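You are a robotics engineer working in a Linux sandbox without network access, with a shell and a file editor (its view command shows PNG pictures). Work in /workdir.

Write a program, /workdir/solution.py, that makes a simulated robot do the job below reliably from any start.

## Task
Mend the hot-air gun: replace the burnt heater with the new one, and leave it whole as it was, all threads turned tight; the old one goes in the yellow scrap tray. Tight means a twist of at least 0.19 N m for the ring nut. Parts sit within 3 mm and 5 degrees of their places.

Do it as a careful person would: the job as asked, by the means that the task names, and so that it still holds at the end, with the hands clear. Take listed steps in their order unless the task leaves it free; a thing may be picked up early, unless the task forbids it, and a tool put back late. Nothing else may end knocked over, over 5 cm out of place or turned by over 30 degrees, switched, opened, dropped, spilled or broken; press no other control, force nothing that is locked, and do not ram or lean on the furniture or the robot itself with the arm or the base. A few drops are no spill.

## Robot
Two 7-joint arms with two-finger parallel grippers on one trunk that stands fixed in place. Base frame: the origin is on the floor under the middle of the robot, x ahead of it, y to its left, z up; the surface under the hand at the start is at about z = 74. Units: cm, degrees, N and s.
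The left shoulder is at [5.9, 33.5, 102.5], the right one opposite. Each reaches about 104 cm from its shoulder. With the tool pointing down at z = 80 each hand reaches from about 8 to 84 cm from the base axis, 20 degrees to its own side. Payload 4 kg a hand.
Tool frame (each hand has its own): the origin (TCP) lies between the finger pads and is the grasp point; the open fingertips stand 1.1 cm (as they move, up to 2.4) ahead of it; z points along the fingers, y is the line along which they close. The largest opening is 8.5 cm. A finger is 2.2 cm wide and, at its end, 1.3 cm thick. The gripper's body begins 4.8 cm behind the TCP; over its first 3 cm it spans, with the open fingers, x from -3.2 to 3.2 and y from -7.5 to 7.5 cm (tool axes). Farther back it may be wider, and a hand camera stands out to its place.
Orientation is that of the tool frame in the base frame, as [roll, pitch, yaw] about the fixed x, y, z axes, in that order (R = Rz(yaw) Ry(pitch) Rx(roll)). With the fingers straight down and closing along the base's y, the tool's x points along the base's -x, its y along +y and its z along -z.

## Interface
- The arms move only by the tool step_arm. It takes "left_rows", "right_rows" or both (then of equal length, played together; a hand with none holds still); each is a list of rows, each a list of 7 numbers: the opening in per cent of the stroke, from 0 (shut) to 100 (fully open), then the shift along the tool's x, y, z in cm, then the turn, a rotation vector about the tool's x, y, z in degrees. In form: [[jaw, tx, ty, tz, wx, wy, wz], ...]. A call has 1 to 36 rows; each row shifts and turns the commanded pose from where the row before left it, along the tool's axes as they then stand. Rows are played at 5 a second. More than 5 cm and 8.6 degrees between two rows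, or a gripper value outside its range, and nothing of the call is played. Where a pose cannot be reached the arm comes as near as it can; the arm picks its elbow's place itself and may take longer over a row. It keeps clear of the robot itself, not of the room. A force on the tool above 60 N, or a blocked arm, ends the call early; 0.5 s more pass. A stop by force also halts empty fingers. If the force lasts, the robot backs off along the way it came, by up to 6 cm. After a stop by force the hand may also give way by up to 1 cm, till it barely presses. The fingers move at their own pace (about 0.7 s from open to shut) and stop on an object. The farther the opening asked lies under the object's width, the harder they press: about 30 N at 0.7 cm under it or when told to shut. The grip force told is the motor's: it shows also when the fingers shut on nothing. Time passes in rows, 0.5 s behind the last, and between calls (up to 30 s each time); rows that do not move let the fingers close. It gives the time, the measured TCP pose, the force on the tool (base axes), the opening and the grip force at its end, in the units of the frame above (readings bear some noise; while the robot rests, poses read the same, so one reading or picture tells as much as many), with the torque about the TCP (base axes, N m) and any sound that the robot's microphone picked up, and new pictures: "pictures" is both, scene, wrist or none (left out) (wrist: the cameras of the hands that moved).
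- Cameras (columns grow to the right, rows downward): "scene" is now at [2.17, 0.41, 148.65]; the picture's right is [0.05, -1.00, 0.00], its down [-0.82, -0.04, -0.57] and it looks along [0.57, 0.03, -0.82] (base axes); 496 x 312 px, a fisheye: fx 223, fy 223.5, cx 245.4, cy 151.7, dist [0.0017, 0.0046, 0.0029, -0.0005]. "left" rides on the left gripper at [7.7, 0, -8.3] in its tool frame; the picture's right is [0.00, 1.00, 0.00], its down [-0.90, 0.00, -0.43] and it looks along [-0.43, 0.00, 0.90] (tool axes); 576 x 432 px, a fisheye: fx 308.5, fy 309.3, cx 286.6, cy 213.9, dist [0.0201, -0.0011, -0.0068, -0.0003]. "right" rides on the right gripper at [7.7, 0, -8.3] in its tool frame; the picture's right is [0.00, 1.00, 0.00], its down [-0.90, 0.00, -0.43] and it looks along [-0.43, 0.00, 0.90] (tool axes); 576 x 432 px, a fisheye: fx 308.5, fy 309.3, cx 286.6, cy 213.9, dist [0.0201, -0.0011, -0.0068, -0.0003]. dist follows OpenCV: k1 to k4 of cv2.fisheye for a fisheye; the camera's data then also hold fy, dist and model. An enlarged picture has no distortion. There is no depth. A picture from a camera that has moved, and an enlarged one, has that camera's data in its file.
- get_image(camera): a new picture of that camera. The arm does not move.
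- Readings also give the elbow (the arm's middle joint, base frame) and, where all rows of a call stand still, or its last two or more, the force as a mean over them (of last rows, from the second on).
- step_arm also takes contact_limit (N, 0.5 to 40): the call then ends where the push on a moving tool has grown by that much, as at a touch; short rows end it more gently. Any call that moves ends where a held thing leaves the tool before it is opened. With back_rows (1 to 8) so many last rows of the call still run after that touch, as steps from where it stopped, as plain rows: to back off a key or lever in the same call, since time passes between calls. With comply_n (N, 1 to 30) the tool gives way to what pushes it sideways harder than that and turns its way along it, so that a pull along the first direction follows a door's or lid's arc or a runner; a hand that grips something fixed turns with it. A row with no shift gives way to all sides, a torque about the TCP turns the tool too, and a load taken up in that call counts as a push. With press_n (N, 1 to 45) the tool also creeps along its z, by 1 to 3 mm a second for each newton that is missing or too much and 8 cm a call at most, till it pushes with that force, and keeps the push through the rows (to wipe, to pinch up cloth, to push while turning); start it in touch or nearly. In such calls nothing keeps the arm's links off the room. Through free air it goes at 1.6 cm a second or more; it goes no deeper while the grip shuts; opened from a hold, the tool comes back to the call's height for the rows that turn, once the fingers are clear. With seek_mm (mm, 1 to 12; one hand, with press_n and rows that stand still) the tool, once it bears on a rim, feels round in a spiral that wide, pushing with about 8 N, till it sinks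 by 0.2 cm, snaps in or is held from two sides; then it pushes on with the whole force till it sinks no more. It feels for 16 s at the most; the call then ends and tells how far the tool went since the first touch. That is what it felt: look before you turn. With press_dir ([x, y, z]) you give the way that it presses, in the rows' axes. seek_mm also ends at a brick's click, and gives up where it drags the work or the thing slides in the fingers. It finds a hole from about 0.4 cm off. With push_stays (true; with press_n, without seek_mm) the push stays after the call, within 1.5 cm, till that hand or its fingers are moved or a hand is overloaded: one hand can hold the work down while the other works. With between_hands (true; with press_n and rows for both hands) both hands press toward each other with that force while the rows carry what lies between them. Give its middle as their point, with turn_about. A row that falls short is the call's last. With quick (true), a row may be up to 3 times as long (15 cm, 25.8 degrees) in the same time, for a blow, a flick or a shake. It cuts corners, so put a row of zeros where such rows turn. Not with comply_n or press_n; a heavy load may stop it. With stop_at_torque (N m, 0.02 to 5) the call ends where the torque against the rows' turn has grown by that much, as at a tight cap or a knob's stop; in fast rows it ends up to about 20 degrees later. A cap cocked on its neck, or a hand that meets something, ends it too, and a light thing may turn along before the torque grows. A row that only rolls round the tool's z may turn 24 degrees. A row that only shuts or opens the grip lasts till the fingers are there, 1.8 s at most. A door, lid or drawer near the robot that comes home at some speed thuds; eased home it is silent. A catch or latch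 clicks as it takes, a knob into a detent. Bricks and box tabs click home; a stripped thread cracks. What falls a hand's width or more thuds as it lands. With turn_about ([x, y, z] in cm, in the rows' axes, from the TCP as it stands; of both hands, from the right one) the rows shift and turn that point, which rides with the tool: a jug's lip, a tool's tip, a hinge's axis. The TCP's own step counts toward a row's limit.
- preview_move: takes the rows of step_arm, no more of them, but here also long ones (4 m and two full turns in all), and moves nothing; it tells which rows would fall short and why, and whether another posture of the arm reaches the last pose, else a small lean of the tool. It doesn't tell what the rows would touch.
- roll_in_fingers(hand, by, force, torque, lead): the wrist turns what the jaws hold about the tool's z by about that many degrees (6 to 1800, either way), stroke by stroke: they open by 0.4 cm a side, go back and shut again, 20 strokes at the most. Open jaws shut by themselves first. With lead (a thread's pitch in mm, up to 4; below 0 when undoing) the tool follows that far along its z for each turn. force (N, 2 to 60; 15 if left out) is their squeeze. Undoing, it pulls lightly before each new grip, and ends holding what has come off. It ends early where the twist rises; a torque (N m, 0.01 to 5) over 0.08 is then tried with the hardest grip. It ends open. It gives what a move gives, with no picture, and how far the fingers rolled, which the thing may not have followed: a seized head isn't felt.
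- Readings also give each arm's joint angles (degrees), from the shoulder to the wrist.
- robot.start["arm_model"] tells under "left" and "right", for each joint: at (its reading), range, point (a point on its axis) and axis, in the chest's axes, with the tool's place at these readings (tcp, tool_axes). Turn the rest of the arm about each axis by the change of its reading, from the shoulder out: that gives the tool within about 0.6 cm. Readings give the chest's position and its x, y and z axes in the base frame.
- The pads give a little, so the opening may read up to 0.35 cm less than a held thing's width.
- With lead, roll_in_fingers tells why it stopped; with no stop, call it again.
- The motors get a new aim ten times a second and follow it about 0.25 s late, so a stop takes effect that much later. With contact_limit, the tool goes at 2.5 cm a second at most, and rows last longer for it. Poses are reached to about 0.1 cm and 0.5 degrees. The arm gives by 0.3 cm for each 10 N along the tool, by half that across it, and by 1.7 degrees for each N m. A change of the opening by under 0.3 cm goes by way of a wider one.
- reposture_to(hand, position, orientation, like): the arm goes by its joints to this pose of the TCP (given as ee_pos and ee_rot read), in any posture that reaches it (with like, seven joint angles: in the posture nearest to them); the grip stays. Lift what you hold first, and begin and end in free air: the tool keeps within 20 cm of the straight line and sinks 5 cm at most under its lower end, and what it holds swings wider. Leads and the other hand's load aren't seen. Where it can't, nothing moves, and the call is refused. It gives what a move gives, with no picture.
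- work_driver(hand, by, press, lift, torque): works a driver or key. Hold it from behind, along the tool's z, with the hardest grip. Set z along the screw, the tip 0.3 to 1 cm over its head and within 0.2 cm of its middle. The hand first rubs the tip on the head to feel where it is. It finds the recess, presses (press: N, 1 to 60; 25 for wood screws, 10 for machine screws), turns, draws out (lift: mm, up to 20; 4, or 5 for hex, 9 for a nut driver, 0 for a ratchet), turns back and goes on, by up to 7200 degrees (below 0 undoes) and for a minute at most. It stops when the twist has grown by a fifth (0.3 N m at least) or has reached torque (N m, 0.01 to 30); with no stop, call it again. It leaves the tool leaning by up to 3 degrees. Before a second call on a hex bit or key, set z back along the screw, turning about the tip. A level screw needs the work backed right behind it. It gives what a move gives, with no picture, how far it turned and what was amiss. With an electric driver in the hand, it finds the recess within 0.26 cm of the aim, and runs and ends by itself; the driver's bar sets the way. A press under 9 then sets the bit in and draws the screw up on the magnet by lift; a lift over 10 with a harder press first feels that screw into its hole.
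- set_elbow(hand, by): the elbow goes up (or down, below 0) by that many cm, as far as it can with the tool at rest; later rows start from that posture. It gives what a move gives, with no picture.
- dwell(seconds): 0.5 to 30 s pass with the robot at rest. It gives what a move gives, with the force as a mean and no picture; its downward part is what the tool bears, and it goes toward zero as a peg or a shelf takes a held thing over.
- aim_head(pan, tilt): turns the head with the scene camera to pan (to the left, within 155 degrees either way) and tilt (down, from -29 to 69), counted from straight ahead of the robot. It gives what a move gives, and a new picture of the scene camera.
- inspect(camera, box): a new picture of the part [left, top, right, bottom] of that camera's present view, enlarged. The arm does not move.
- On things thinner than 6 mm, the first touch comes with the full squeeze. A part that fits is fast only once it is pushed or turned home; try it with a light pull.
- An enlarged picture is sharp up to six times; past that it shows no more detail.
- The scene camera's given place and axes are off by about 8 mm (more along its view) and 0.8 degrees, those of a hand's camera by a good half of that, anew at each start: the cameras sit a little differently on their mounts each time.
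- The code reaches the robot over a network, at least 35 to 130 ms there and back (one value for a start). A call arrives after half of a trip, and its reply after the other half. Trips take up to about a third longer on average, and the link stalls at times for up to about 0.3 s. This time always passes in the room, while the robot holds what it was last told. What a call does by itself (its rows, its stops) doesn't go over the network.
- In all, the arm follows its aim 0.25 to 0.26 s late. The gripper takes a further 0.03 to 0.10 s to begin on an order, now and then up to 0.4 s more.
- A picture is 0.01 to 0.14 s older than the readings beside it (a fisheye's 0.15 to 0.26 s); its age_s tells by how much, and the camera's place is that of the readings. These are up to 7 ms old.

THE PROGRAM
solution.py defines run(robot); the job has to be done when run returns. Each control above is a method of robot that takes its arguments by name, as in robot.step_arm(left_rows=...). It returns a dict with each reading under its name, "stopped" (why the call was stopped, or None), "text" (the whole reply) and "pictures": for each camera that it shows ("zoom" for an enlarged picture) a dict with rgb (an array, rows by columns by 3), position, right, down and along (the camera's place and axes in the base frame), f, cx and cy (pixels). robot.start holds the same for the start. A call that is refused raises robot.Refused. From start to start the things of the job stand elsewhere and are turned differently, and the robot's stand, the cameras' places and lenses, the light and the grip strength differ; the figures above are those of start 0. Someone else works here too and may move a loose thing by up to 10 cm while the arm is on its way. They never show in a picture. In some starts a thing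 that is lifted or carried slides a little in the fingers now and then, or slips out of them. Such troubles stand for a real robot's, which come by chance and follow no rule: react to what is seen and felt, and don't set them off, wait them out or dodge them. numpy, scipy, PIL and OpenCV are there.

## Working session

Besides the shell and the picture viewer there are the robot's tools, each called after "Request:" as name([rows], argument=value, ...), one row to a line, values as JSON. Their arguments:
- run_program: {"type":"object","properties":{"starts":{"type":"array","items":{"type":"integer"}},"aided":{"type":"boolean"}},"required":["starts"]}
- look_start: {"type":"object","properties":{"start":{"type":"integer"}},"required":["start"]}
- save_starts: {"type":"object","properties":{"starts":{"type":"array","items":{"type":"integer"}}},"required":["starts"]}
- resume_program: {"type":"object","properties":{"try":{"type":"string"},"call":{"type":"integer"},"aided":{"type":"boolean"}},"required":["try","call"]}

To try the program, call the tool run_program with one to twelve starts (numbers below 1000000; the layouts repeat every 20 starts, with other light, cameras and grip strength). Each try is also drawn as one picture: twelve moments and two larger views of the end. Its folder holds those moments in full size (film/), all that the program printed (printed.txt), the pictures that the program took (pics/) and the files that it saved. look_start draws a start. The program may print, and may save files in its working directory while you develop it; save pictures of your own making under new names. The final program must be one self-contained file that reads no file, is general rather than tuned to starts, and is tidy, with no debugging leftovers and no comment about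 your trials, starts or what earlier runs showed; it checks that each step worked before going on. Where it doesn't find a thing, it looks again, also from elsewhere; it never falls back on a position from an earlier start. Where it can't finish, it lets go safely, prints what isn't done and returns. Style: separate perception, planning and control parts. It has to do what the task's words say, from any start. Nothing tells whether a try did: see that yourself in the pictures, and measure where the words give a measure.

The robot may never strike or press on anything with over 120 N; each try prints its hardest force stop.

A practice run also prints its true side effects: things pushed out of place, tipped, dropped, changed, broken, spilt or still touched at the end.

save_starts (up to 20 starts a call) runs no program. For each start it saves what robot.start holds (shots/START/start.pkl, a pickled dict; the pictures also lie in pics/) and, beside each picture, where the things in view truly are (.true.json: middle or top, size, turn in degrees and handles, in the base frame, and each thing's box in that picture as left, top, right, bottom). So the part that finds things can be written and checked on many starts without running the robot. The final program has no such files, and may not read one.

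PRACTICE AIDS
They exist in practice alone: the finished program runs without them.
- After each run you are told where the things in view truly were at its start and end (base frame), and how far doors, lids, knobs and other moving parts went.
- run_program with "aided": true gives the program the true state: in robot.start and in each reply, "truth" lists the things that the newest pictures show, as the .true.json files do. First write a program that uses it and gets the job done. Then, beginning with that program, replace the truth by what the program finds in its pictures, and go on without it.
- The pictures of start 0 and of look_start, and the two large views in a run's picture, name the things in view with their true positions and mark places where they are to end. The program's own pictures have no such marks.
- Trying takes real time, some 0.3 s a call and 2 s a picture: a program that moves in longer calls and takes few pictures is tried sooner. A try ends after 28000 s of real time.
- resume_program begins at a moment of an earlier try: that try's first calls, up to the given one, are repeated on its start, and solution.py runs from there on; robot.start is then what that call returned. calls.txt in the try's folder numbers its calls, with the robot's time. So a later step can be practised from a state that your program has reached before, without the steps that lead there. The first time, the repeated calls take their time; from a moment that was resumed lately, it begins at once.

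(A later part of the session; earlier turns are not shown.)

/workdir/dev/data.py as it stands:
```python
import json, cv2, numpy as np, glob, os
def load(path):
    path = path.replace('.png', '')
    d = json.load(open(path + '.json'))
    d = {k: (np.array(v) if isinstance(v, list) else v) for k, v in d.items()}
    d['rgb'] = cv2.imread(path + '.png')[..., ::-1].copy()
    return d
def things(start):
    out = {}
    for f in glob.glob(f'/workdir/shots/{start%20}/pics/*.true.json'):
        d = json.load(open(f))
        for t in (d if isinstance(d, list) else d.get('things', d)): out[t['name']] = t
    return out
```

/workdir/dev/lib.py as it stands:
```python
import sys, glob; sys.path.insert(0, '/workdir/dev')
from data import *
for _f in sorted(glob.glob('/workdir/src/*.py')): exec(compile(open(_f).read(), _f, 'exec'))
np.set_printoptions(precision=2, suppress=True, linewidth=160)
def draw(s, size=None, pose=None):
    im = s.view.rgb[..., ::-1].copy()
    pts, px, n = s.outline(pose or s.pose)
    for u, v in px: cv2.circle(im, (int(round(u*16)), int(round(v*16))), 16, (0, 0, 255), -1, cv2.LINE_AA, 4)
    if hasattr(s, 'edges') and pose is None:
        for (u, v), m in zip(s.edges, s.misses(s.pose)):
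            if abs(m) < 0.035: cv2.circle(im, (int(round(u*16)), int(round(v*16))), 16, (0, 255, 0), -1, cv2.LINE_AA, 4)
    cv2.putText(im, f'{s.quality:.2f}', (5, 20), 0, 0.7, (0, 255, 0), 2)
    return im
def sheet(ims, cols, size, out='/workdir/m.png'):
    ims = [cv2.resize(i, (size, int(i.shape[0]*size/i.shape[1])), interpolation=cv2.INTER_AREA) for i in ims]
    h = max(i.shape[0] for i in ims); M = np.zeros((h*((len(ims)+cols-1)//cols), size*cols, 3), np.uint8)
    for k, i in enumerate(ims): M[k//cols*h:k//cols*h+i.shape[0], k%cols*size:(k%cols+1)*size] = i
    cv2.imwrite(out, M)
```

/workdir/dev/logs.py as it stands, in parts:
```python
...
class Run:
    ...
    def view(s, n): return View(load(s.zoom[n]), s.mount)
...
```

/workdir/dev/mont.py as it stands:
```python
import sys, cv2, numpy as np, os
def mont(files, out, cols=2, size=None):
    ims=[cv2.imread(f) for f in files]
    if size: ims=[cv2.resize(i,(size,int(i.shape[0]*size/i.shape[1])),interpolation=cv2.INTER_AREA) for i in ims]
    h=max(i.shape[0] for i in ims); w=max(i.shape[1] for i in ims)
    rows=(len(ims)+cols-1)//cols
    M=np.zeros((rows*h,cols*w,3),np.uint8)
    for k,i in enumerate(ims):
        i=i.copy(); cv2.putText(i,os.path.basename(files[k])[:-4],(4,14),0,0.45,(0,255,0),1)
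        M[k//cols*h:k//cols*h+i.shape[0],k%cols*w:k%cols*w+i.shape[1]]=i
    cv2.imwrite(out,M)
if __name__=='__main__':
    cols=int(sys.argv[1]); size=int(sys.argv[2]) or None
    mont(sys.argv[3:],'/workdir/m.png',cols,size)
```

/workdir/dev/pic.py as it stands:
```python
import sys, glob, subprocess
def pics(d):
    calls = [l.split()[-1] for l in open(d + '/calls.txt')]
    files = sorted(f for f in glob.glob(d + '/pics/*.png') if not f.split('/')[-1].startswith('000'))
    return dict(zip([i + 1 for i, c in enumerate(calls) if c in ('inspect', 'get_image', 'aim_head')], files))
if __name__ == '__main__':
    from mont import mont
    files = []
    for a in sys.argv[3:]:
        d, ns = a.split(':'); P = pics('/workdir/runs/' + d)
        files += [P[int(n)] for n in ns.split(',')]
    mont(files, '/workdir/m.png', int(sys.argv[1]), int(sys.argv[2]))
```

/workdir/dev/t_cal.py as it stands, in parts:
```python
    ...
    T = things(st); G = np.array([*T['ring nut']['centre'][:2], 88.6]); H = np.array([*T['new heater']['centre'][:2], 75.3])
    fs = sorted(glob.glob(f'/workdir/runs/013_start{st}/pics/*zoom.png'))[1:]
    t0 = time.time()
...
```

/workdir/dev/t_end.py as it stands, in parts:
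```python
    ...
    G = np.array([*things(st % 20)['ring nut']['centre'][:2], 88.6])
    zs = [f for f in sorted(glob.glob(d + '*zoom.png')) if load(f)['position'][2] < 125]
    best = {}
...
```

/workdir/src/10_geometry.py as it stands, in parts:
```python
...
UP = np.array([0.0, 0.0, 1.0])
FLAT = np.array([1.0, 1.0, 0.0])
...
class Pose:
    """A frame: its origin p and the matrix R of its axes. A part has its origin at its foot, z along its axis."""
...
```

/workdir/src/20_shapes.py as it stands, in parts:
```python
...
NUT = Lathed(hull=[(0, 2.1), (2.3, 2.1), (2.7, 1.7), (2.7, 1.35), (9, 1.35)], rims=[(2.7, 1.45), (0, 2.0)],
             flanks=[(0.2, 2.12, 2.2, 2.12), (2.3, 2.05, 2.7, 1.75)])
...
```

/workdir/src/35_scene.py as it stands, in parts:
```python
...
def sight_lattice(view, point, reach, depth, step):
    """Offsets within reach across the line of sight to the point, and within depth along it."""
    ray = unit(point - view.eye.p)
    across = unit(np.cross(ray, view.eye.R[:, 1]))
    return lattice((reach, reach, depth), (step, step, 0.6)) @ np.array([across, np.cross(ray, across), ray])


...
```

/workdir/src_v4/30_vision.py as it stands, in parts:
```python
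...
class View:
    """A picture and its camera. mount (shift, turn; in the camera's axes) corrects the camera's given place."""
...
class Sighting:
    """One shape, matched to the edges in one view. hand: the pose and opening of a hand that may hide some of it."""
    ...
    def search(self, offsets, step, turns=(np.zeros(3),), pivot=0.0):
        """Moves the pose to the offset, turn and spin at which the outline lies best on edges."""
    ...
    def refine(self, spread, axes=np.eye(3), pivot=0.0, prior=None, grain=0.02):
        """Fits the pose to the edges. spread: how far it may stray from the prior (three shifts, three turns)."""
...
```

```bash
cd /workdir && tail -75 runs/039_start106/calls.txt | awk '{printf "%s %s %s | ", $1,$2,$4}'; echo; echo; tail -60 runs/038_start86/calls.txt | awk '{printf "%s %s %s | ", $1,$2,$4}'; echo; ls runs/039_start106/pics | grep png | tr '\n' ' '; for d in runs/033_start* runs/037_start*; do echo -n "$d "; grep -E "nut_height|twist" $d/log.txt | awk '{printf "%s %s ", $3, $4}'; echo; done
```

```text
207 402.2 step_arm | 208 402.3 inspect | 209 406.1 step_arm | 210 407.8 step_arm | 211 409.1 step_arm | 212 409.2 inspect | 213 412.7 step_arm | 214 412.8 inspect | 215 413.0 inspect | 216 413.4 inspect | 217 415.0 step_arm | 218 420.0 step_arm | 219 420.7 step_arm | 220 421.9 step_arm | 221 423.7 step_arm | 222 423.7 inspect | 223 424.2 inspect | 224 425.5 step_arm | 225 425.5 inspect | 226 426.0 inspect | 227 427.4 step_arm | 228 431.0 step_arm | 229 434.4 step_arm | 230 436.7 step_arm | 231 440.8 step_arm | 232 443.0 step_arm | 233 447.1 step_arm | 234 449.3 step_arm | 235 453.3 step_arm | 236 455.7 step_arm | 237 459.8 step_arm | 238 462.0 step_arm | 239 466.1 step_arm | 240 468.3 step_arm | 241 472.4 step_arm | 242 474.6 step_arm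 | 243 478.8 step_arm | 244 481.1 step_arm | 245 485.1 step_arm | 246 487.2 step_arm | 247 491.8 step_arm | 248 494.7 step_arm | 249 499.6 step_arm | 250 501.9 step_arm | 251 506.1 step_arm | 252 508.4 step_arm | 253 512.5 step_arm | 254 514.8 step_arm | 255 519.4 step_arm | 256 521.7 step_arm | 257 525.9 step_arm | 258 528.3 step_arm | 259 532.8 step_arm | 260 535.1 step_arm | 261 539.0 step_arm | 262 541.1 step_arm | 263 545.3 step_arm | 264 547.5 step_arm | 265 551.6 step_arm | 266 553.9 step_arm | 267 558.0 step_arm | 268 560.5 step_arm | 269 564.6 step_arm | 270 566.7 step_arm | 271 570.9 step_arm | 272 572.9 step_arm | 273 573.6 step_arm | 274 574.4 step_arm | 275 575.4 step_arm | 276 576.5 step_arm | 277 578.5 step_arm | 278 579.7 step_arm | 279 579.8 inspect | 280 581.6 step_arm | 281 583.4 step_arm | 

195 366.2 inspect | 196 366.6 inspect | 197 368.2 step_arm | 198 372.0 step_arm | 199 375.1 step_arm | 200 377.4 step_arm | 201 381.6 step_arm | 202 383.9 step_arm | 203 387.3 step_arm | 204 389.6 step_arm | 205 393.7 step_arm | 206 396.1 step_arm | 207 399.9 step_arm | 208 402.1 step_arm | 209 406.4 step_arm | 210 408.7 step_arm | 211 412.7 step_arm | 212 415.0 step_arm | 213 419.3 step_arm | 214 421.4 step_arm | 215 425.6 step_arm | 216 427.9 step_arm | 217 431.8 step_arm | 218 434.2 step_arm | 219 438.2 step_arm | 220 440.6 step_arm | 221 444.7 step_arm | 222 446.9 step_arm | 223 451.4 step_arm | 224 453.7 step_arm | 225 457.3 step_arm | 226 459.6 step_arm | 227 463.6 step_arm | 228 465.9 step_arm | 229 469.9 step_arm | 230 472.3 step_arm | 231 476.5 step_arm | 232 478.7 step_arm | 233 483.0 step_arm | 234 485.2 step_arm | 235 489.4 step_arm | 236 491.6 step_arm | 237 495.8 step_arm | 238 498.1 step_arm | 239 502.1 step_arm | 240 504.4 step_arm | 241 508.4 step_arm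 | 242 510.6 step_arm | 243 511.4 step_arm | 244 515.3 step_arm | 245 516.3 step_arm | 246 517.0 step_arm | 247 517.8 step_arm | 248 518.8 step_arm | 249 520.0 step_arm | 250 522.0 step_arm | 251 523.1 step_arm | 252 523.2 inspect | 253 525.0 step_arm | 254 526.9 step_arm | 
000_left.png 000_right.png 000_scene.png 002_scene.png 003_zoom.png 004_zoom.png 008_left.png 009_zoom.png 012_left.png 013_zoom.png 015_left.png 016_zoom.png 020_zoom.png 022_zoom.png 023_zoom.png 025_zoom.png 028_zoom.png 029_zoom.png 105_zoom.png 106_zoom.png 110_zoom.png 112_zoom.png 114_zoom.png 115_zoom.png 116_zoom.png 122_zoom.png 123_zoom.png 125_zoom.png 126_zoom.png 144_zoom.png 145_zoom.png 148_zoom.png 150_zoom.png 152_zoom.png 154_zoom.png 156_zoom.png 157_zoom.png 160_zoom.png 166_zoom.png 168_zoom.png 169_zoom.png 174_zoom.png 175_zoom.png 177_zoom.png 184_zoom.png 186_zoom.png 187_zoom.png 191_zoom.png 192_zoom.png 196_zoom.png 197_left.png 203_left.png 205_zoom.png 206_zoom.png 207_zoom.png 210_zoom.png 214_zoom.png 216_zoom.png 217_zoom.png 218_zoom.png 225_zoom.png 226_zoom.png 228_zoom.png 232_zoom.png 234_zoom.png 235_zoom.png 236_zoom.png 243_zoom.png 244_zoom.png 246_zoom.png 250_zoom.png 252_zoom.png 253_zoom.png 254_zoom.png 261_zoom.png 262_zoom.png 264_zoom.png 265_zoom.png 323_zoom.png runs/033_start74 nut_height -0.8 twist 0.01 
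runs/033_start75 nut_height -0.76 twist 0.02 twist 0.52 nut_height -0.89 
runs/033_start76 nut_height -0.8 twist 0.02 twist 0.64 nut_height -0.77 
runs/033_start77 nut_height -0.78 twist 0.03 twist 0.6 nut_height -0.69 
runs/033_start78 nut_height -0.84 twist -0.01 twist 0.43 nut_height -0.85 
runs/033_start79 nut_height -0.8 twist 0.0 twist 0.52 nut_height -0.88 
runs/033_start80 nut_height -0.73 twist 0.01 twist 0.63 nut_height -0.76 
runs/033_start81 nut_height -0.78 twist 0.03 twist 0.56 nut_height -0.88 
runs/033_start82 nut_height -0.79 twist 0.02 twist 0.47 nut_height -0.71 
runs/033_start83 nut_height -0.78 twist -0.03 twist 0.48 nut_height -0.8 
runs/033_start84 nut_height -0.78 twist 0.01 twist 0.63 nut_height -0.89 
runs/033_start85 nut_height -0.82 twist -0.02 twist 0.54 nut_height -0.81 
runs/037_start65 nut_height -0.83 twist 0.0 twist 0.46 nut_height -0.83 
runs/037_start74 nut_height -0.79 twist 0.03 twist 0.67 nut_height -0.79 
runs/037_start77 nut_height -0.8 twist -0.01 twist 0.51 nut_height -0.78 
runs/037_start79 nut_height -0.83 twist 0.04 twist 0.54 nut_height -0.86 
```

```bash
cd /workdir && sed -n 70,122p runs/039_start106/calls.txt | awk '{printf "%s %s %s | ", $1,$2,$4}'; cd dev && python3 -c "
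from mont import mont
d='/workdir/runs/039_start106/pics/'
mont([d+n+'_zoom.png' for n in '023 105 106 110 112 114 115 116 122 123 125 126 144 145 148 150 152 154 156 323'.split()], '/workdir/m.png', 5, 250)"
```

```text
70 190.4 step_arm | 71 194.7 step_arm | 72 196.9 step_arm | 73 201.1 step_arm | 74 203.4 step_arm | 75 204.4 step_arm | 76 206.3 step_arm | 77 208.2 step_arm | 78 209.4 step_arm | 79 209.5 inspect | 80 209.9 inspect | 81 213.8 step_arm | 82 215.4 step_arm | 83 215.5 inspect | 84 217.1 step_arm | 85 217.2 inspect | 86 219.5 step_arm | 87 219.5 inspect | 88 219.6 inspect | 89 223.7 inspect | 90 225.4 step_arm | 91 226.2 step_arm | 92 227.4 step_arm | 93 229.2 step_arm | 94 229.2 inspect | 95 229.7 inspect | 96 231.2 step_arm | 97 231.3 inspect | 98 231.7 inspect | 99 233.2 step_arm | 100 236.9 step_arm | 101 240.0 step_arm | 102 242.3 step_arm | 103 247.3 step_arm | 104 249.5 step_arm | 105 253.8 step_arm | 106 256.0 step_arm | 107 259.9 step_arm | 108 262.2 step_arm | 109 263.3 step_arm | 110 265.1 step_arm | 111 267.1 step_arm | 112 268.2 step_arm | 113 268.3 inspect | 114 268.7 inspect | 115 272.5 step_arm | 116 274.5 step_arm | 117 274.6 inspect | 118 276.2 step_arm | 119 276.2 inspect | 120 278.1 step_arm | 121 278.1 inspect | 122 279.9 step_arm | 
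```

View /workdir/m.png

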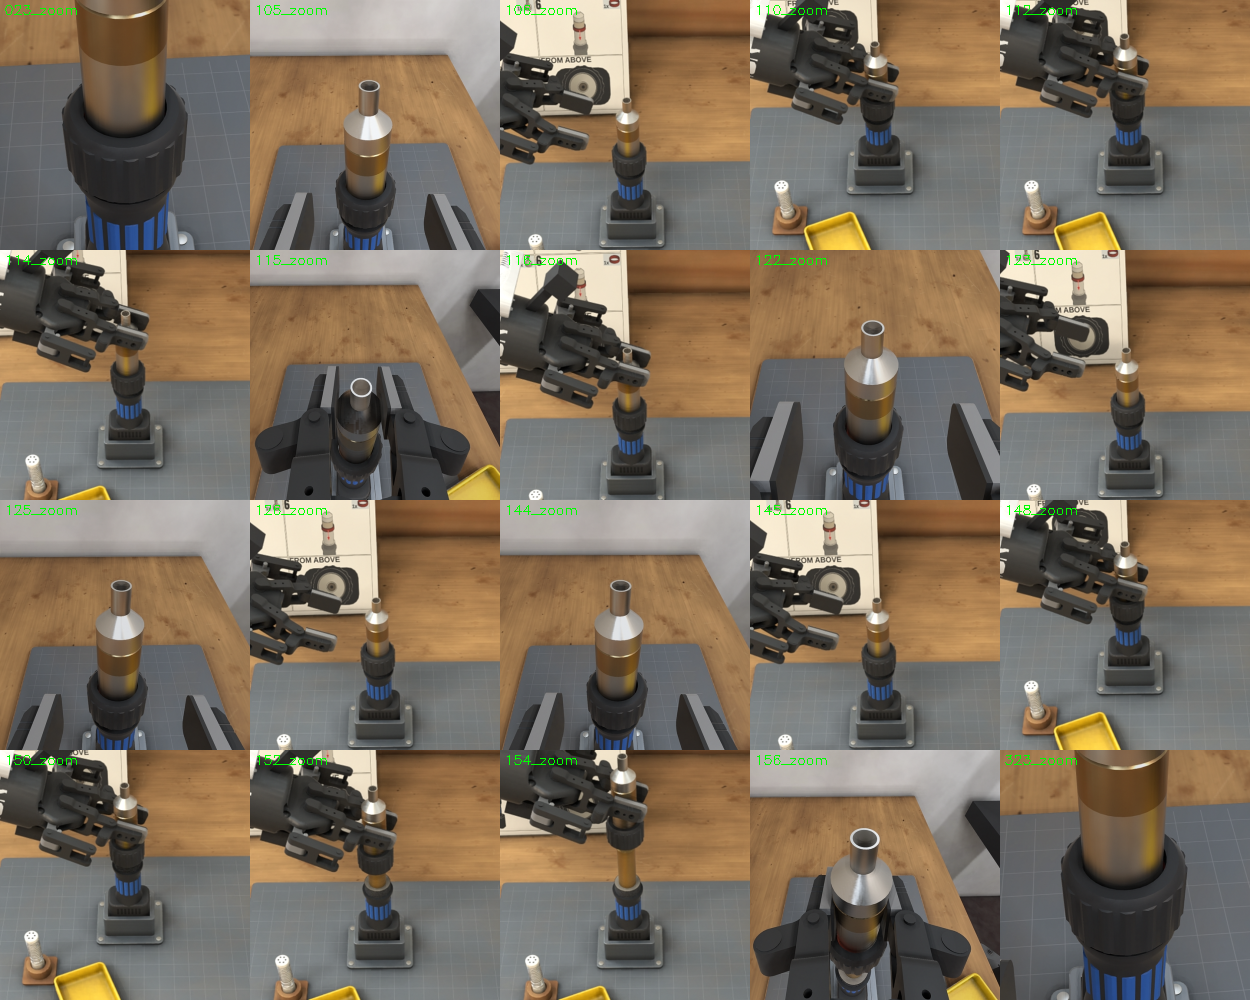

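```bash
cd /workdir/dev && cat > t_nut.py <<'EOF'
from lib import *
import sys
def height(f, G):
    s = Sighting(View(load(f)), NUT, Pose(G - 0.8 * UP))
    s.search(sight_lattice(s.view, G, 1.2, 0.0, 0.05), 0.05)
    s.refine([0.5, 0.5, 1, 0.3, 0.3, 1])
    b = s.pose.p; e = s.view.eye.p
    t = np.linalg.norm((G - e) * FLAT) / np.linalg.norm((b - e) * FLAT)
    return (e + t * (b - e))[2], s.quality
for d in sorted(sum((glob.glob(f'/workdir/runs/{r}_start*') for r in sys.argv[1:]), [])):
    st = int(d.split('start')[1]); G = np.array([*things(st % 20)['ring nut']['centre'][:2], 88.6])
    zs = [f for f in sorted(glob.glob(d + '/pics/*zoom.png')) if load(f)['position'][2] < 125]
    last = load(zs[-1])
    first = min(zs[:9], key=lambda f: np.linalg.norm(np.subtract(load(f)['position'], last['position'])) + abs(load(f)['f'] / last['f'] - 1))
    (a, qa), (b, qb) = height(first, G), height(zs[-1], G)
    print(st, f'{b - a:+.2f} (q {qa:.2f} {qb:.2f})', end=' | ')
EOF
python3 t_nut.py 038 039
```

```text
86 +0.05 (q 0.83 0.80) | 87 +0.08 (q 0.81 0.85) | 88 +0.08 (q 0.83 0.77) | 89 +0.19 (q 0.81 0.83) | 90 +0.01 (q 0.84 0.83) | 91 +0.13 (q 0.80 0.82) | 92 +0.03 (q 0.82 0.85) | 93 +0.01 (q 0.82 0.87) | 94 +0.04 (q 0.85 0.81) | 95 +0.09 (q 0.86 0.79) | 96 -0.04 (q 0.82 0.83) | 97 +0.15 (q 0.83 0.90) | 100 +0.11 (q 0.85 0.81) | 101 +0.04 (q 0.83 0.79) | 102 +0.09 (q 0.85 0.89) | 104 +0.22 (q 0.54 0.60) | 105 +0.13 (q 0.70 0.64) | 106 +0.04 (q 0.85 0.84) | 107 +0.04 (q 0.77 0.78) | 108 +0.07 (q 0.85 0.83) | 109 +0.05 (q 0.84 0.86) | 123 -0.22 (q 0.78 0.64) | 98 +0.07 (q 0.82 0.84) | 99 +0.10 (q 0.80 0.85) | 
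```

Request:
run_program(starts=[110,111,112,113,114,115,116,117,118,119,120,121])

```text
start 110: the program ran to its end; ended at 523 s after 250 calls; force stops 0; side effects: none; picture: runs/040_start110/film.png
truly, at the start (base frame, cm): new heater middle [45.3, 14.5, 79.2], turned -90.0 degrees; steel barrel middle [53.3, 2.5, 92.4], turned -90.0 degrees; air nozzle middle [53.3, 2.5, 97.0], turned -90.0 degrees; ring nut middle [53.3, 2.5, 89.0], turned -90.0 degrees; scrap yellow top [44.7, -10.3, 75.3], turned -90.0 degrees; yellow scrap tray middle [44.7, -10.3, 76.1], turned -90.0 degrees; hot-air gun handle middle [53.3, 2.5, 82.0], turned -90.0 degrees
truly, at the end (base frame, cm): new heater middle [53.3, 2.5, 90.7], turned -90.0 degrees; steel barrel middle [53.3, 2.5, 92.4], turned -88.0 degrees; heat shield ring middle [53.4, 2.4, 89.3], turned -90.0 degrees; air nozzle middle [53.3, 2.5, 97.0], turned -88.0 degrees; ring nut middle [53.3, 2.5, 89.0], turned 23.0 degrees; burnt heater middle [44.6, -10.3, 76.2], turned -1.0 degrees; scrap yellow top [44.7, -10.3, 75.3], turned -90.0 degrees; hot-air gun handle middle [53.3, 2.5, 82.0], turned -92.0 degrees; hot-air gun board middle [52.3, 2.5, 76.5], turned -90.0 degrees; hot-air gun leaflet middle [84.4, 19.5, 87.3], turned -97.0 degrees
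The gun is mended.

start 111: the program ran to its end; ended at 533 s after 258 calls; force stops 0; side effects: none; picture: runs/040_start111/film.png
truly, at the start (base frame, cm): new heater middle [45.3, 14.5, 79.2], turned -90.0 degrees; steel barrel middle [53.3, 2.5, 92.4], turned -90.0 degrees; air nozzle middle [53.3, 2.5, 97.0], turned -90.0 degrees; ring nut middle [53.3, 2.5, 89.0], turned -90.0 degrees; scrap yellow top [44.7, -10.3, 75.3], turned -90.0 degrees; hot-air gun handle middle [53.3, 2.5, 82.0], turned -90.0 degrees; hot-air gun board middle [52.3, 2.5, 76.5], turned -90.0 degrees; yellow scrap tray middle [44.7, -10.3, 76.1], turned -90.0 degrees
truly, at the end (base frame, cm): new heater middle [53.3, 2.5, 90.7], turned -92.0 degrees; mica hood middle [53.3, 2.4, 91.7], turned -89.0 degrees; steel barrel middle [53.3, 2.4, 92.4], turned -89.0 degrees; heat shield ring middle [53.3, 2.4, 89.3], turned -89.0 degrees; air nozzle middle [53.3, 2.4, 97.0], turned -89.0 degrees; ring nut middle [53.3, 2.5, 89.0], turned 30.0 degrees; burnt heater middle [44.7, -10.5, 76.2], turned 1.0 degrees; scrap yellow top [44.7, -10.3, 75.3], turned -90.0 degrees; hot-air gun handle middle [53.3, 2.5, 82.0], turned -92.0 degrees; hot-air gun board middle [52.3, 2.5, 76.5], turned -90.0 degrees; hot-air gun leaflet middle [82.3, 16.2, 87.3], turned -97.0 degrees
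The gun is mended.

start 112: the program ran to its end; ended at 544 s after 274 calls; force stops 0; side effects: none; picture: runs/040_start112/film.png
truly, at the start (base frame, cm): new heater middle [40.3, 14.5, 79.2], turned -90.0 degrees; steel barrel middle [48.3, 2.5, 92.4], turned -90.0 degrees; air nozzle middle [48.3, 2.5, 97.0], turned -90.0 degrees; ring nut middle [48.3, 2.5, 89.0], turned -90.0 degrees; scrap yellow top [56.4, -0.1, 75.3], turned -83.0 degrees; hot-air gun handle middle [48.3, 2.5, 82.0], turned -90.0 degrees; yellow scrap tray middle [56.4, -0.1, 76.1], turned -83.0 degrees; hot-air gun board middle [47.3, 2.5, 76.5], turned -90.0 degrees
truly, at the end (base frame, cm): mica hood middle [48.3, 2.5, 91.7], turned -92.0 degrees; steel barrel middle [48.3, 2.5, 92.4], turned -92.0 degrees; heat shield ring middle [48.3, 2.4, 89.3], turned -96.0 degrees; air nozzle middle [48.3, 2.5, 97.0], turned -92.0 degrees; ring nut middle [48.3, 2.5, 89.0], turned -2.0 degrees; burnt heater middle [56.0, -0.9, 76.2], turned 8.0 degrees; scrap yellow top [56.4, -0.1, 75.3], turned -83.0 degrees; hot-air gun handle middle [48.3, 2.5, 82.0], turned -92.0 degrees; hot-air gun board middle [47.3, 2.5, 76.5], turned -90.0 degrees; hot-air gun leaflet middle [74.6, 27.5, 87.3], turned -90.0 degrees; yellow scrap tray middle [56.4, -0.1, 76.1], turned -83.0 degrees
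The gun is mended.

start 113: the program ran to its end; ended at 521 s after 252 calls; force stops 0; side effects: none; picture: runs/040_start113/film.png
truly, at the start (base frame, cm): new heater middle [50.3, 14.5, 79.2], turned -90.0 degrees; steel barrel middle [58.3, 2.5, 92.4], turned -90.0 degrees; air nozzle middle [58.3, 2.5, 97.0], turned -90.0 degrees; ring nut middle [58.3, 2.5, 89.0], turned -90.0 degrees; scrap yellow top [47.2, 1.7, 75.3], turned -51.0 degrees
truly, at the end (base frame, cm): new heater middle [58.3, 2.5, 90.7], turned -92.0 degrees; mica hood middle [58.4, 2.4, 91.7], turned -76.0 degrees; steel barrel middle [58.4, 2.5, 92.4], turned -89.0 degrees; heat shield ring middle [58.4, 2.5, 89.3], turned -89.0 degrees; air nozzle middle [58.4, 2.5, 97.0], turned -89.0 degrees; ring nut middle [58.3, 2.5, 89.0], turned 31.0 degrees; burnt heater middle [46.7, 2.3, 76.2], turned 41.0 degrees; scrap yellow top [47.2, 1.7, 75.3], turned -51.0 degrees; hot-air gun handle middle [58.3, 2.5, 82.0], turned -92.0 degrees; hot-air gun board middle [57.3, 2.5, 76.5], turned -90.0 degrees; yellow scrap tray middle [47.2, 1.7, 76.1], turned -51.0 degrees; hot-air gun leaflet middle [84.5, 27.5, 87.3], turned -87.0 degrees
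The gun is mended.

start 114: the program ran to its end; ended at 541 s after 260 calls; force stops 0; side effects: none; picture: runs/040_start114/film.png
truly, at the start (base frame, cm): new heater middle [45.3, 4.5, 79.2], turned -90.0 degrees; steel barrel middle [53.3, -7.5, 92.4], turned -90.0 degrees; air nozzle middle [53.3, -7.5, 97.0], turned -90.0 degrees; ring nut middle [53.3, -7.5, 89.0], turned -90.0 degrees; scrap yellow top [62.7, -8.3, 75.3], turned 100.0 degrees; hot-air gun handle middle [53.3, -7.5, 82.0], turned -90.0 degrees; hot-air gun board middle [52.3, -7.5, 76.5], turned -90.0 degrees; yellow scrap tray middle [62.7, -8.3, 76.1], turned 100.0 degrees
truly, at the end (base frame, cm): new heater middle [53.3, -7.5, 90.7], turned -86.0 degrees; mica hood middle [53.3, -7.5, 91.7], turned -90.0 degrees; steel barrel middle [53.3, -7.5, 92.5], turned -88.0 degrees; heat shield ring middle [53.4, -7.5, 89.3], turned -93.0 degrees; air nozzle middle [53.3, -7.5, 97.0], turned -88.0 degrees; ring nut middle [53.3, -7.5, 89.0], turned 34.0 degrees; burnt heater middle [60.9, -8.0, 76.2], turned 12.0 degrees; scrap yellow top [62.7, -8.3, 75.3], turned 100.0 degrees; hot-air gun handle middle [53.3, -7.5, 82.0], turned -92.0 degrees; hot-air gun board middle [52.3, -7.5, 76.5], turned -90.0 degrees; yellow scrap tray middle [62.7, -8.3, 76.1], turned 100.0 degrees
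The gun is mended.

start 115: the program ran to its end; ended at 512 s after 267 calls; force stops 0; side effects: none; picture: runs/040_start115/film.png
truly, at the start (base frame, cm): new heater middle [40.3, 14.5, 79.2], turned -90.0 degrees; steel barrel middle [48.3, 2.5, 92.4], turned -90.0 degrees; air nozzle middle [48.3, 2.5, 97.0], turned -90.0 degrees; ring nut middle [48.3, 2.5, 89.0], turned -90.0 degrees; scrap yellow top [39.7, -10.3, 75.3], turned -90.0 degrees
truly, at the end (base frame, cm): new heater middle [48.4, 2.5, 90.7], turned -90.0 degrees; mica hood middle [48.3, 2.5, 91.7], turned -84.0 degrees; steel barrel middle [48.4, 2.5, 92.4], turned -88.0 degrees; heat shield ring middle [48.4, 2.5, 89.3], turned -88.0 degrees; air nozzle middle [48.4, 2.5, 97.0], turned -88.0 degrees; ring nut middle [48.3, 2.5, 89.0], turned 29.0 degrees; burnt heater middle [39.8, -10.5, 76.2], turned 1.0 degrees; scrap yellow top [39.7, -10.3, 75.3], turned -90.0 degrees; hot-air gun handle middle [48.3, 2.5, 82.0], turned -92.0 degrees; hot-air gun board middle [47.3, 2.5, 76.5], turned -90.0 degrees; hot-air gun leaflet middle [78.1, 28.8, 87.3], turned -97.0 degrees
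The gun is mended.

start 116: the program ran to its end; ended at 537 s after 272 calls; force stops 0; side effects: none; picture: runs/040_start116/film.png
truly, at the start (base frame, cm): new heater middle [45.3, 4.5, 79.2], turned -90.0 degrees; steel barrel middle [53.3, -7.5, 92.4], turned -90.0 degrees; air nozzle middle [53.3, -7.5, 97.0], turned -90.0 degrees; ring nut middle [53.3, -7.5, 89.0], turned -90.0 degrees; scrap yellow top [42.2, -8.8, 75.3], turned 112.0 degrees; hot-air gun handle middle [53.3, -7.5, 82.0], turned -90.0 degrees; yellow scrap tray middle [42.2, -8.8, 76.1], turned 112.0 degrees; hot-air gun board middle [52.3, -7.5, 76.5], turned -90.0 degrees
truly, at the end (base frame, cm): new heater middle [53.3, -7.5, 90.7], turned -93.0 degrees; mica hood middle [53.4, -7.5, 91.7], turned -83.0 degrees; steel barrel middle [53.3, -7.5, 92.4], turned -90.0 degrees; heat shield ring middle [53.4, -7.6, 89.3], turned -97.0 degrees; air nozzle middle [53.3, -7.5, 97.0], turned -90.0 degrees; ring nut middle [53.3, -7.5, 89.0], turned 22.0 degrees; burnt heater middle [42.4, -8.7, 76.2], turned 24.0 degrees; scrap yellow top [42.2, -8.8, 75.3], turned 112.0 degrees; hot-air gun handle middle [53.3, -7.5, 82.0], turned -92.0 degrees; hot-air gun board middle [52.3, -7.5, 76.5], turned -90.0 degrees; yellow scrap tray middle [42.2, -8.8, 76.1], turned 112.0 degrees; hot-air gun leaflet middle [85.5, 5.4, 87.3], turned -87.0 degrees
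The gun is mended.

start 117: the program ran to its end; ended at 515 s after 249 calls; force stops 0; side effects: none; picture: runs/040_start117/film.png
truly, at the start (base frame, cm): new heater middle [50.3, 14.5, 79.2], turned -90.0 degrees; steel barrel middle [58.3, 2.5, 92.4], turned -90.0 degrees; air nozzle middle [58.3, 2.5, 97.0], turned -90.0 degrees; ring nut middle [58.3, 2.5, 89.0], turned -90.0 degrees; scrap yellow top [45.8, 6.8, 75.3], turned -14.0 degrees; hot-air gun handle middle [58.3, 2.5, 82.0], turned -90.0 degrees; yellow scrap tray middle [45.8, 6.8, 76.1], turned -14.0 degrees
truly, at the end (base frame, cm): new heater middle [58.3, 2.5, 90.7], turned -92.0 degrees; mica hood middle [58.3, 2.5, 91.7], turned -89.0 degrees; steel barrel middle [58.3, 2.5, 92.4], turned -93.0 degrees; heat shield ring middle [58.3, 2.5, 89.3], turned -97.0 degrees; air nozzle middle [58.3, 2.5, 97.0], turned -93.0 degrees; ring nut middle [58.3, 2.5, 89.0], turned 25.0 degrees; burnt heater middle [45.8, 7.0, 76.1], turned -103.0 degrees; scrap yellow top [45.8, 6.8, 75.3], turned -14.0 degrees; hot-air gun handle middle [58.3, 2.5, 82.0], turned -91.0 degrees; yellow scrap tray middle [45.8, 6.8, 76.1], turned -14.0 degrees; hot-air gun board middle [57.3, 2.5, 76.5], turned -90.0 degrees; hot-air gun leaflet middle [87.8, 29.0, 87.3], turned -77.0 degrees
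The gun is mended.

start 118: the program ran to its end; ended at 950 s after 668 calls; force stops 0; side effects: none; picture: runs/040_start118/film.png
truly, at the start (base frame, cm): new heater middle [40.3, 9.5, 79.2], turned -90.0 degrees; steel barrel middle [48.3, -2.5, 92.4], turned -90.0 degrees; air nozzle middle [48.3, -2.5, 97.0], turned -90.0 degrees; ring nut middle [48.3, -2.5, 89.0], turned -90.0 degrees; scrap yellow top [49.7, 9.1, 75.3], turned -178.0 degrees; hot-air gun handle middle [48.3, -2.5, 82.0], turned -90.0 degrees
truly, at the end (base frame, cm): new heater middle [40.3, 9.5, 79.2], turned -90.0 degrees; steel barrel middle [48.5, -2.5, 92.4], turned -77.0 degrees; air nozzle middle [48.5, -2.5, 97.0], turned -77.0 degrees; ring nut middle [48.4, -2.5, 89.6], turned 14.0 degrees; scrap yellow top [49.7, 9.1, 75.3], turned -178.0 degrees; hot-air gun handle middle [48.4, -2.5, 82.0], turned -90.0 degrees; yellow scrap tray middle [49.7, 9.1, 76.1], turned -178.0 degrees; hot-air gun board middle [47.3, -2.5, 76.5], turned -90.0 degrees; hot-air gun leaflet middle [75.7, 18.1, 87.3], turned -97.0 degrees
Stopped: the barrel doesn't come off. Not done: take off the ring nut and the barrel; take off the mica hood; put the burnt heater in the scrap tray; fit the new heater; put the mica hood back; put the barrel back; turn the ring nut tight.

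start 119: the program ran to its end; ended at 570 s after 277 calls; force stops 0; side effects: none; picture: runs/040_start119/film.png
truly, at the start (base frame, cm): new heater middle [50.3, 14.5, 79.2], turned -90.0 degrees; steel barrel middle [58.3, 2.5, 92.4], turned -90.0 degrees; air nozzle middle [58.3, 2.5, 97.0], turned -90.0 degrees; ring nut middle [58.3, 2.5, 89.0], turned -90.0 degrees; scrap yellow top [61.9, 12.4, 75.3], turned -8.0 degrees; hot-air gun handle middle [58.3, 2.5, 82.0], turned -90.0 degrees; hot-air gun board middle [57.3, 2.5, 76.5], turned -90.0 degrees; yellow scrap tray middle [61.9, 12.4, 76.1], turned -8.0 degrees
truly, at the end (base frame, cm): new heater middle [58.3, 2.5, 90.7], turned -95.0 degrees; mica hood middle [58.3, 2.4, 91.7], turned -90.0 degrees; steel barrel middle [58.3, 2.4, 92.4], turned -88.0 degrees; heat shield ring middle [58.3, 2.4, 89.3], turned -102.0 degrees; air nozzle middle [58.3, 2.4, 97.0], turned -88.0 degrees; ring nut middle [58.3, 2.4, 89.0], turned 24.0 degrees; burnt heater middle [61.9, 12.2, 76.2], turned 82.0 degrees; scrap yellow top [61.9, 12.4, 75.3], turned -8.0 degrees; hot-air gun handle middle [58.3, 2.4, 82.0], turned -92.0 degrees; yellow scrap tray middle [61.9, 12.4, 76.1], turned -8.0 degrees; hot-air gun board middle [57.3, 2.5, 76.5], turned -90.0 degrees; hot-air gun leaflet middle [89.8, 22.3, 87.3], turned -94.0 degrees
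The gun is mended.

start 120: the program ran to its end; ended at 508 s after 250 calls; force stops 0; side effects: none; picture: runs/040_start120/film.png
truly, at the start (base frame, cm): new heater middle [45.3, 9.5, 79.2], turned -90.0 degrees; steel barrel middle [53.3, -2.5, 92.4], turned -90.0 degrees; air nozzle middle [53.3, -2.5, 97.0], turned -90.0 degrees; ring nut middle [53.3, -2.5, 89.0], turned -90.0 degrees; scrap yellow top [40.4, -0.2, 75.3], turned -38.0 degrees
truly, at the end (base frame, cm): new heater middle [53.3, -2.5, 90.7], turned -95.0 degrees; mica hood middle [53.4, -2.5, 91.7], turned -91.0 degrees; steel barrel middle [53.3, -2.5, 92.4], turned -92.0 degrees; heat shield ring middle [53.3, -2.6, 89.3], turned -96.0 degrees; air nozzle middle [53.3, -2.5, 97.0], turned -92.0 degrees; ring nut middle [53.3, -2.5, 89.0], turned 33.0 degrees; burnt heater middle [40.3, -0.4, 76.2], turned 52.0 degrees; scrap yellow top [40.4, -0.2, 75.3], turned -38.0 degrees; hot-air gun handle middle [53.3, -2.5, 82.0], turned -92.0 degrees; yellow scrap tray middle [40.4, -0.2, 76.1], turned -38.0 degrees; hot-air gun board middle [52.3, -2.5, 76.5], turned -90.0 degrees; hot-air gun leaflet middle [82.0, 16.3, 87.3], turned -83.0 degrees
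The gun is mended.

start 121: the program ran to its end; ended at 558 s after 279 calls; force stops 0; side effects: none; picture: runs/040_start121/film.png
truly, at the start (base frame, cm): new heater middle [40.3, 9.5, 79.2], turned -90.0 degrees; steel barrel middle [48.3, -2.5, 92.4], turned -90.0 degrees; air nozzle middle [48.3, -2.5, 97.0], turned -90.0 degrees; ring nut middle [48.3, -2.5, 89.0], turned -90.0 degrees; scrap yellow top [39.7, -15.3, 75.3], turned -90.0 degrees; hot-air gun handle middle [48.3, -2.5, 82.0], turned -90.0 degrees; yellow scrap tray middle [39.7, -15.3, 76.1], turned -90.0 degrees; hot-air gun board middle [47.3, -2.5, 76.5], turned -90.0 degrees; hot-air gun leaflet middle [76.5, 12.2, 87.3], turned -83.0 degrees
truly, at the end (base frame, cm): new heater middle [48.3, -2.5, 90.7], turned -93.0 degrees; mica hood middle [48.3, -2.6, 91.7], turned -90.0 degrees; steel barrel middle [48.3, -2.5, 92.4], turned -93.0 degrees; heat shield ring middle [48.2, -2.6, 89.3], turned -93.0 degrees; air nozzle middle [48.3, -2.5, 97.0], turned -93.0 degrees; ring nut middle [48.3, -2.5, 89.0], turned 29.0 degrees; burnt heater middle [39.7, -15.3, 76.2], turned -180.0 degrees; scrap yellow top [39.7, -15.3, 75.3], turned -90.0 degrees; hot-air gun handle middle [48.3, -2.5, 82.0], turned -92.0 degrees; hot-air gun board middle [47.3, -2.5, 76.5], turned -90.0 degrees; hot-air gun leaflet middle [76.5, 12.2, 87.3], turned -83.0 degrees
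The gun is mended.
```

```bash
cd /workdir && sed -n 76,200p runs/040_start118/calls.txt | awk '{printf "%s %s %s|", $1,$2,substr($4,1,4)}'; cd dev && python3 -c "
from mont import mont
from pic import pics
P=pics('/workdir/runs/040_start118')
ks=[k for k in P if k>76][:30]; print(ks)
mont([P[k] for k in ks], '/workdir/m.png', 6, 220)"
```

```text
76 185.6 step|77 189.4 step|78 191.3 step|79 194.9 step|80 196.8 step|81 200.4 step|82 202.3 step|83 203.3 step|84 204.6 step|85 206.6 step|86 207.8 step|87 207.8 insp|88 208.3 insp|89 212.4 step|90 214.1 step|91 214.2 insp|92 215.8 step|93 215.9 insp|94 217.7 step|95 217.8 insp|96 217.9 insp|97 224.0 step|98 224.1 insp|99 224.2 insp|100 227.0 insp|101 229.3 step|102 230.1 step|103 231.1 step|104 232.9 step|105 233.0 insp|106 233.4 insp|107 234.8 step|108 234.9 insp|109 235.3 insp|110 236.8 step|111 240.4 step|112 243.0 step|113 244.9 step|114 246.3 step|115 247.5 step|116 249.5 step|117 250.7 step|118 250.9 insp|119 251.3 insp|120 252.9 step|121 256.5 step|122 259.4 step|123 261.3 step|124 262.2 step|125 263.5 step|126 265.5 step|127 266.7 step|128 266.8 insp|129 267.1 insp|130 268.6 step|131 272.4 step|132 275.4 step|133 277.2 step|134 278.6 step|135 279.9 step|136 281.9 step|137 283.1 step|138 283.1 insp|139 283.6 insp|140 285.1 step|141 288.7 step|142 291.9 step|143 293.7 step|144 294.7 step|145 295.9 step|146 297.9 step|147 299.1 step|148 299.2 insp|149 299.7 insp|150 301.2 step|151 305.0 step|152 307.4 step|153 309.2 step|154 310.6 step|155 311.9 step|156 313.8 step|157 315.0 step|158 315.1 insp|159 315.5 insp|160 317.1 step|161 320.7 step|162 321.5 step|163 322.5 step|164 324.5 step|165 325.7 step|166 325.8 insp|167 326.2 insp|168 330.1 step|169 331.8 step|170 331.9 insp|171 333.5 step|172 333.6 insp|173 335.4 step|174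 335.5 insp|175 337.3 step|176 337.4 insp|177 337.5 insp|178 337.8 insp|179 340.4 step|180 340.6 insp|181 340.6 insp|182 340.9 insp|183 345.2 step|184 345.3 insp|185 345.4 insp|186 345.7 insp|187 349.3 step|188 349.4 insp|189 349.5 insp|190 349.8 insp|191 354.0 step|192 354.2 insp|193 354.3 insp|194 354.5 insp|195 357.1 step|196 357.2 insp|197 357.3 insp|198 357.6 insp|199 361.8 step|200 361.9 insp|[87, 88, 91, 93, 95, 96, 98, 99, 100, 105, 106, 108, 109, 118, 119, 128, 129, 138, 139, 148, 149, 158, 159, 166, 167, 170, 172, 174, 176, 177]
```

View /workdir/m.png

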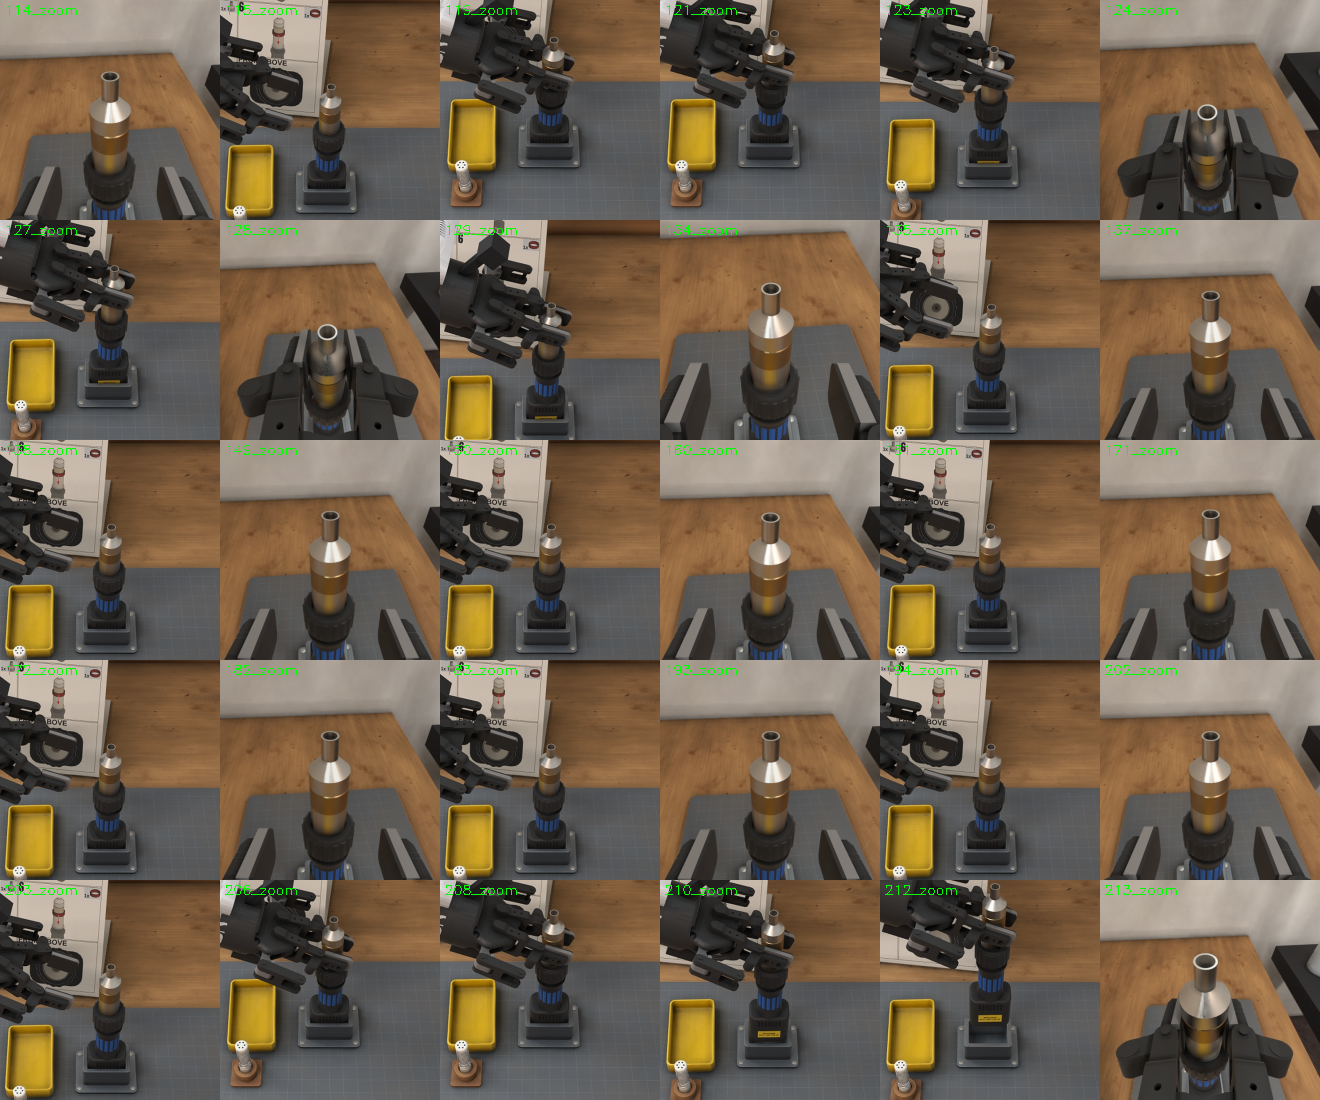

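```bash
cd /workdir && cat > dev/exp_stuck.py <<'EOF'

def run(robot):
    np.set_printoptions(precision=2, suppress=True, linewidth=200)
    print(robot.start['text'][:1500])
    r = robot.get_image(camera='left')
    for t in r['truth']: print(t)
    r = robot.get_image(camera='scene')
    for t in r['truth']: print(t)
EOF
cat src/*.py dev/exp_stuck.py > solution.py; sed -n 20,90p runs/040_start118/calls.txt | awk '{printf "%s %s %s|", $1,$2,substr($4,1,4)}'
```

```text
20 29.0 insp|21 29.3 insp|22 38.8 step|23 38.9 insp|24 39.4 insp|25 40.9 step|26 44.5 step|27 47.6 step|28 49.8 step|29 53.6 step|30 55.6 step|31 59.6 step|32 61.5 step|33 65.7 step|34 67.6 step|35 71.4 step|36 73.3 step|37 77.1 step|38 79.0 step|39 82.6 step|40 84.5 step|41 88.3 step|42 90.3 step|43 93.9 step|44 95.8 step|45 99.4 step|46 101.2 step|47 105.0 step|48 106.9 step|49 110.7 step|50 112.6 step|51 116.4 step|52 118.3 step|53 121.9 step|54 123.8 step|55 127.3 step|56 129.2 step|57 132.8 step|58 134.8 step|59 138.6 step|60 140.5 step|61 144.4 step|62 146.3 step|63 150.1 step|64 152.0 step|65 155.6 step|66 157.4 step|67 161.2 step|68 163.1 step|69 166.4 step|70 168.3 step|71 171.9 step|72 173.8 step|73 177.6 step|74 179.5 step|75 183.7 step|76 185.6 step|77 189.4 step|78 191.3 step|79 194.9 step|80 196.8 step|81 200.4 step|82 202.3 step|83 203.3 step|84 204.6 step|85 206.6 step|86 207.8 step|87 207.8 insp|88 208.3 insp|89 212.4 step|90 214.1 step|
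```

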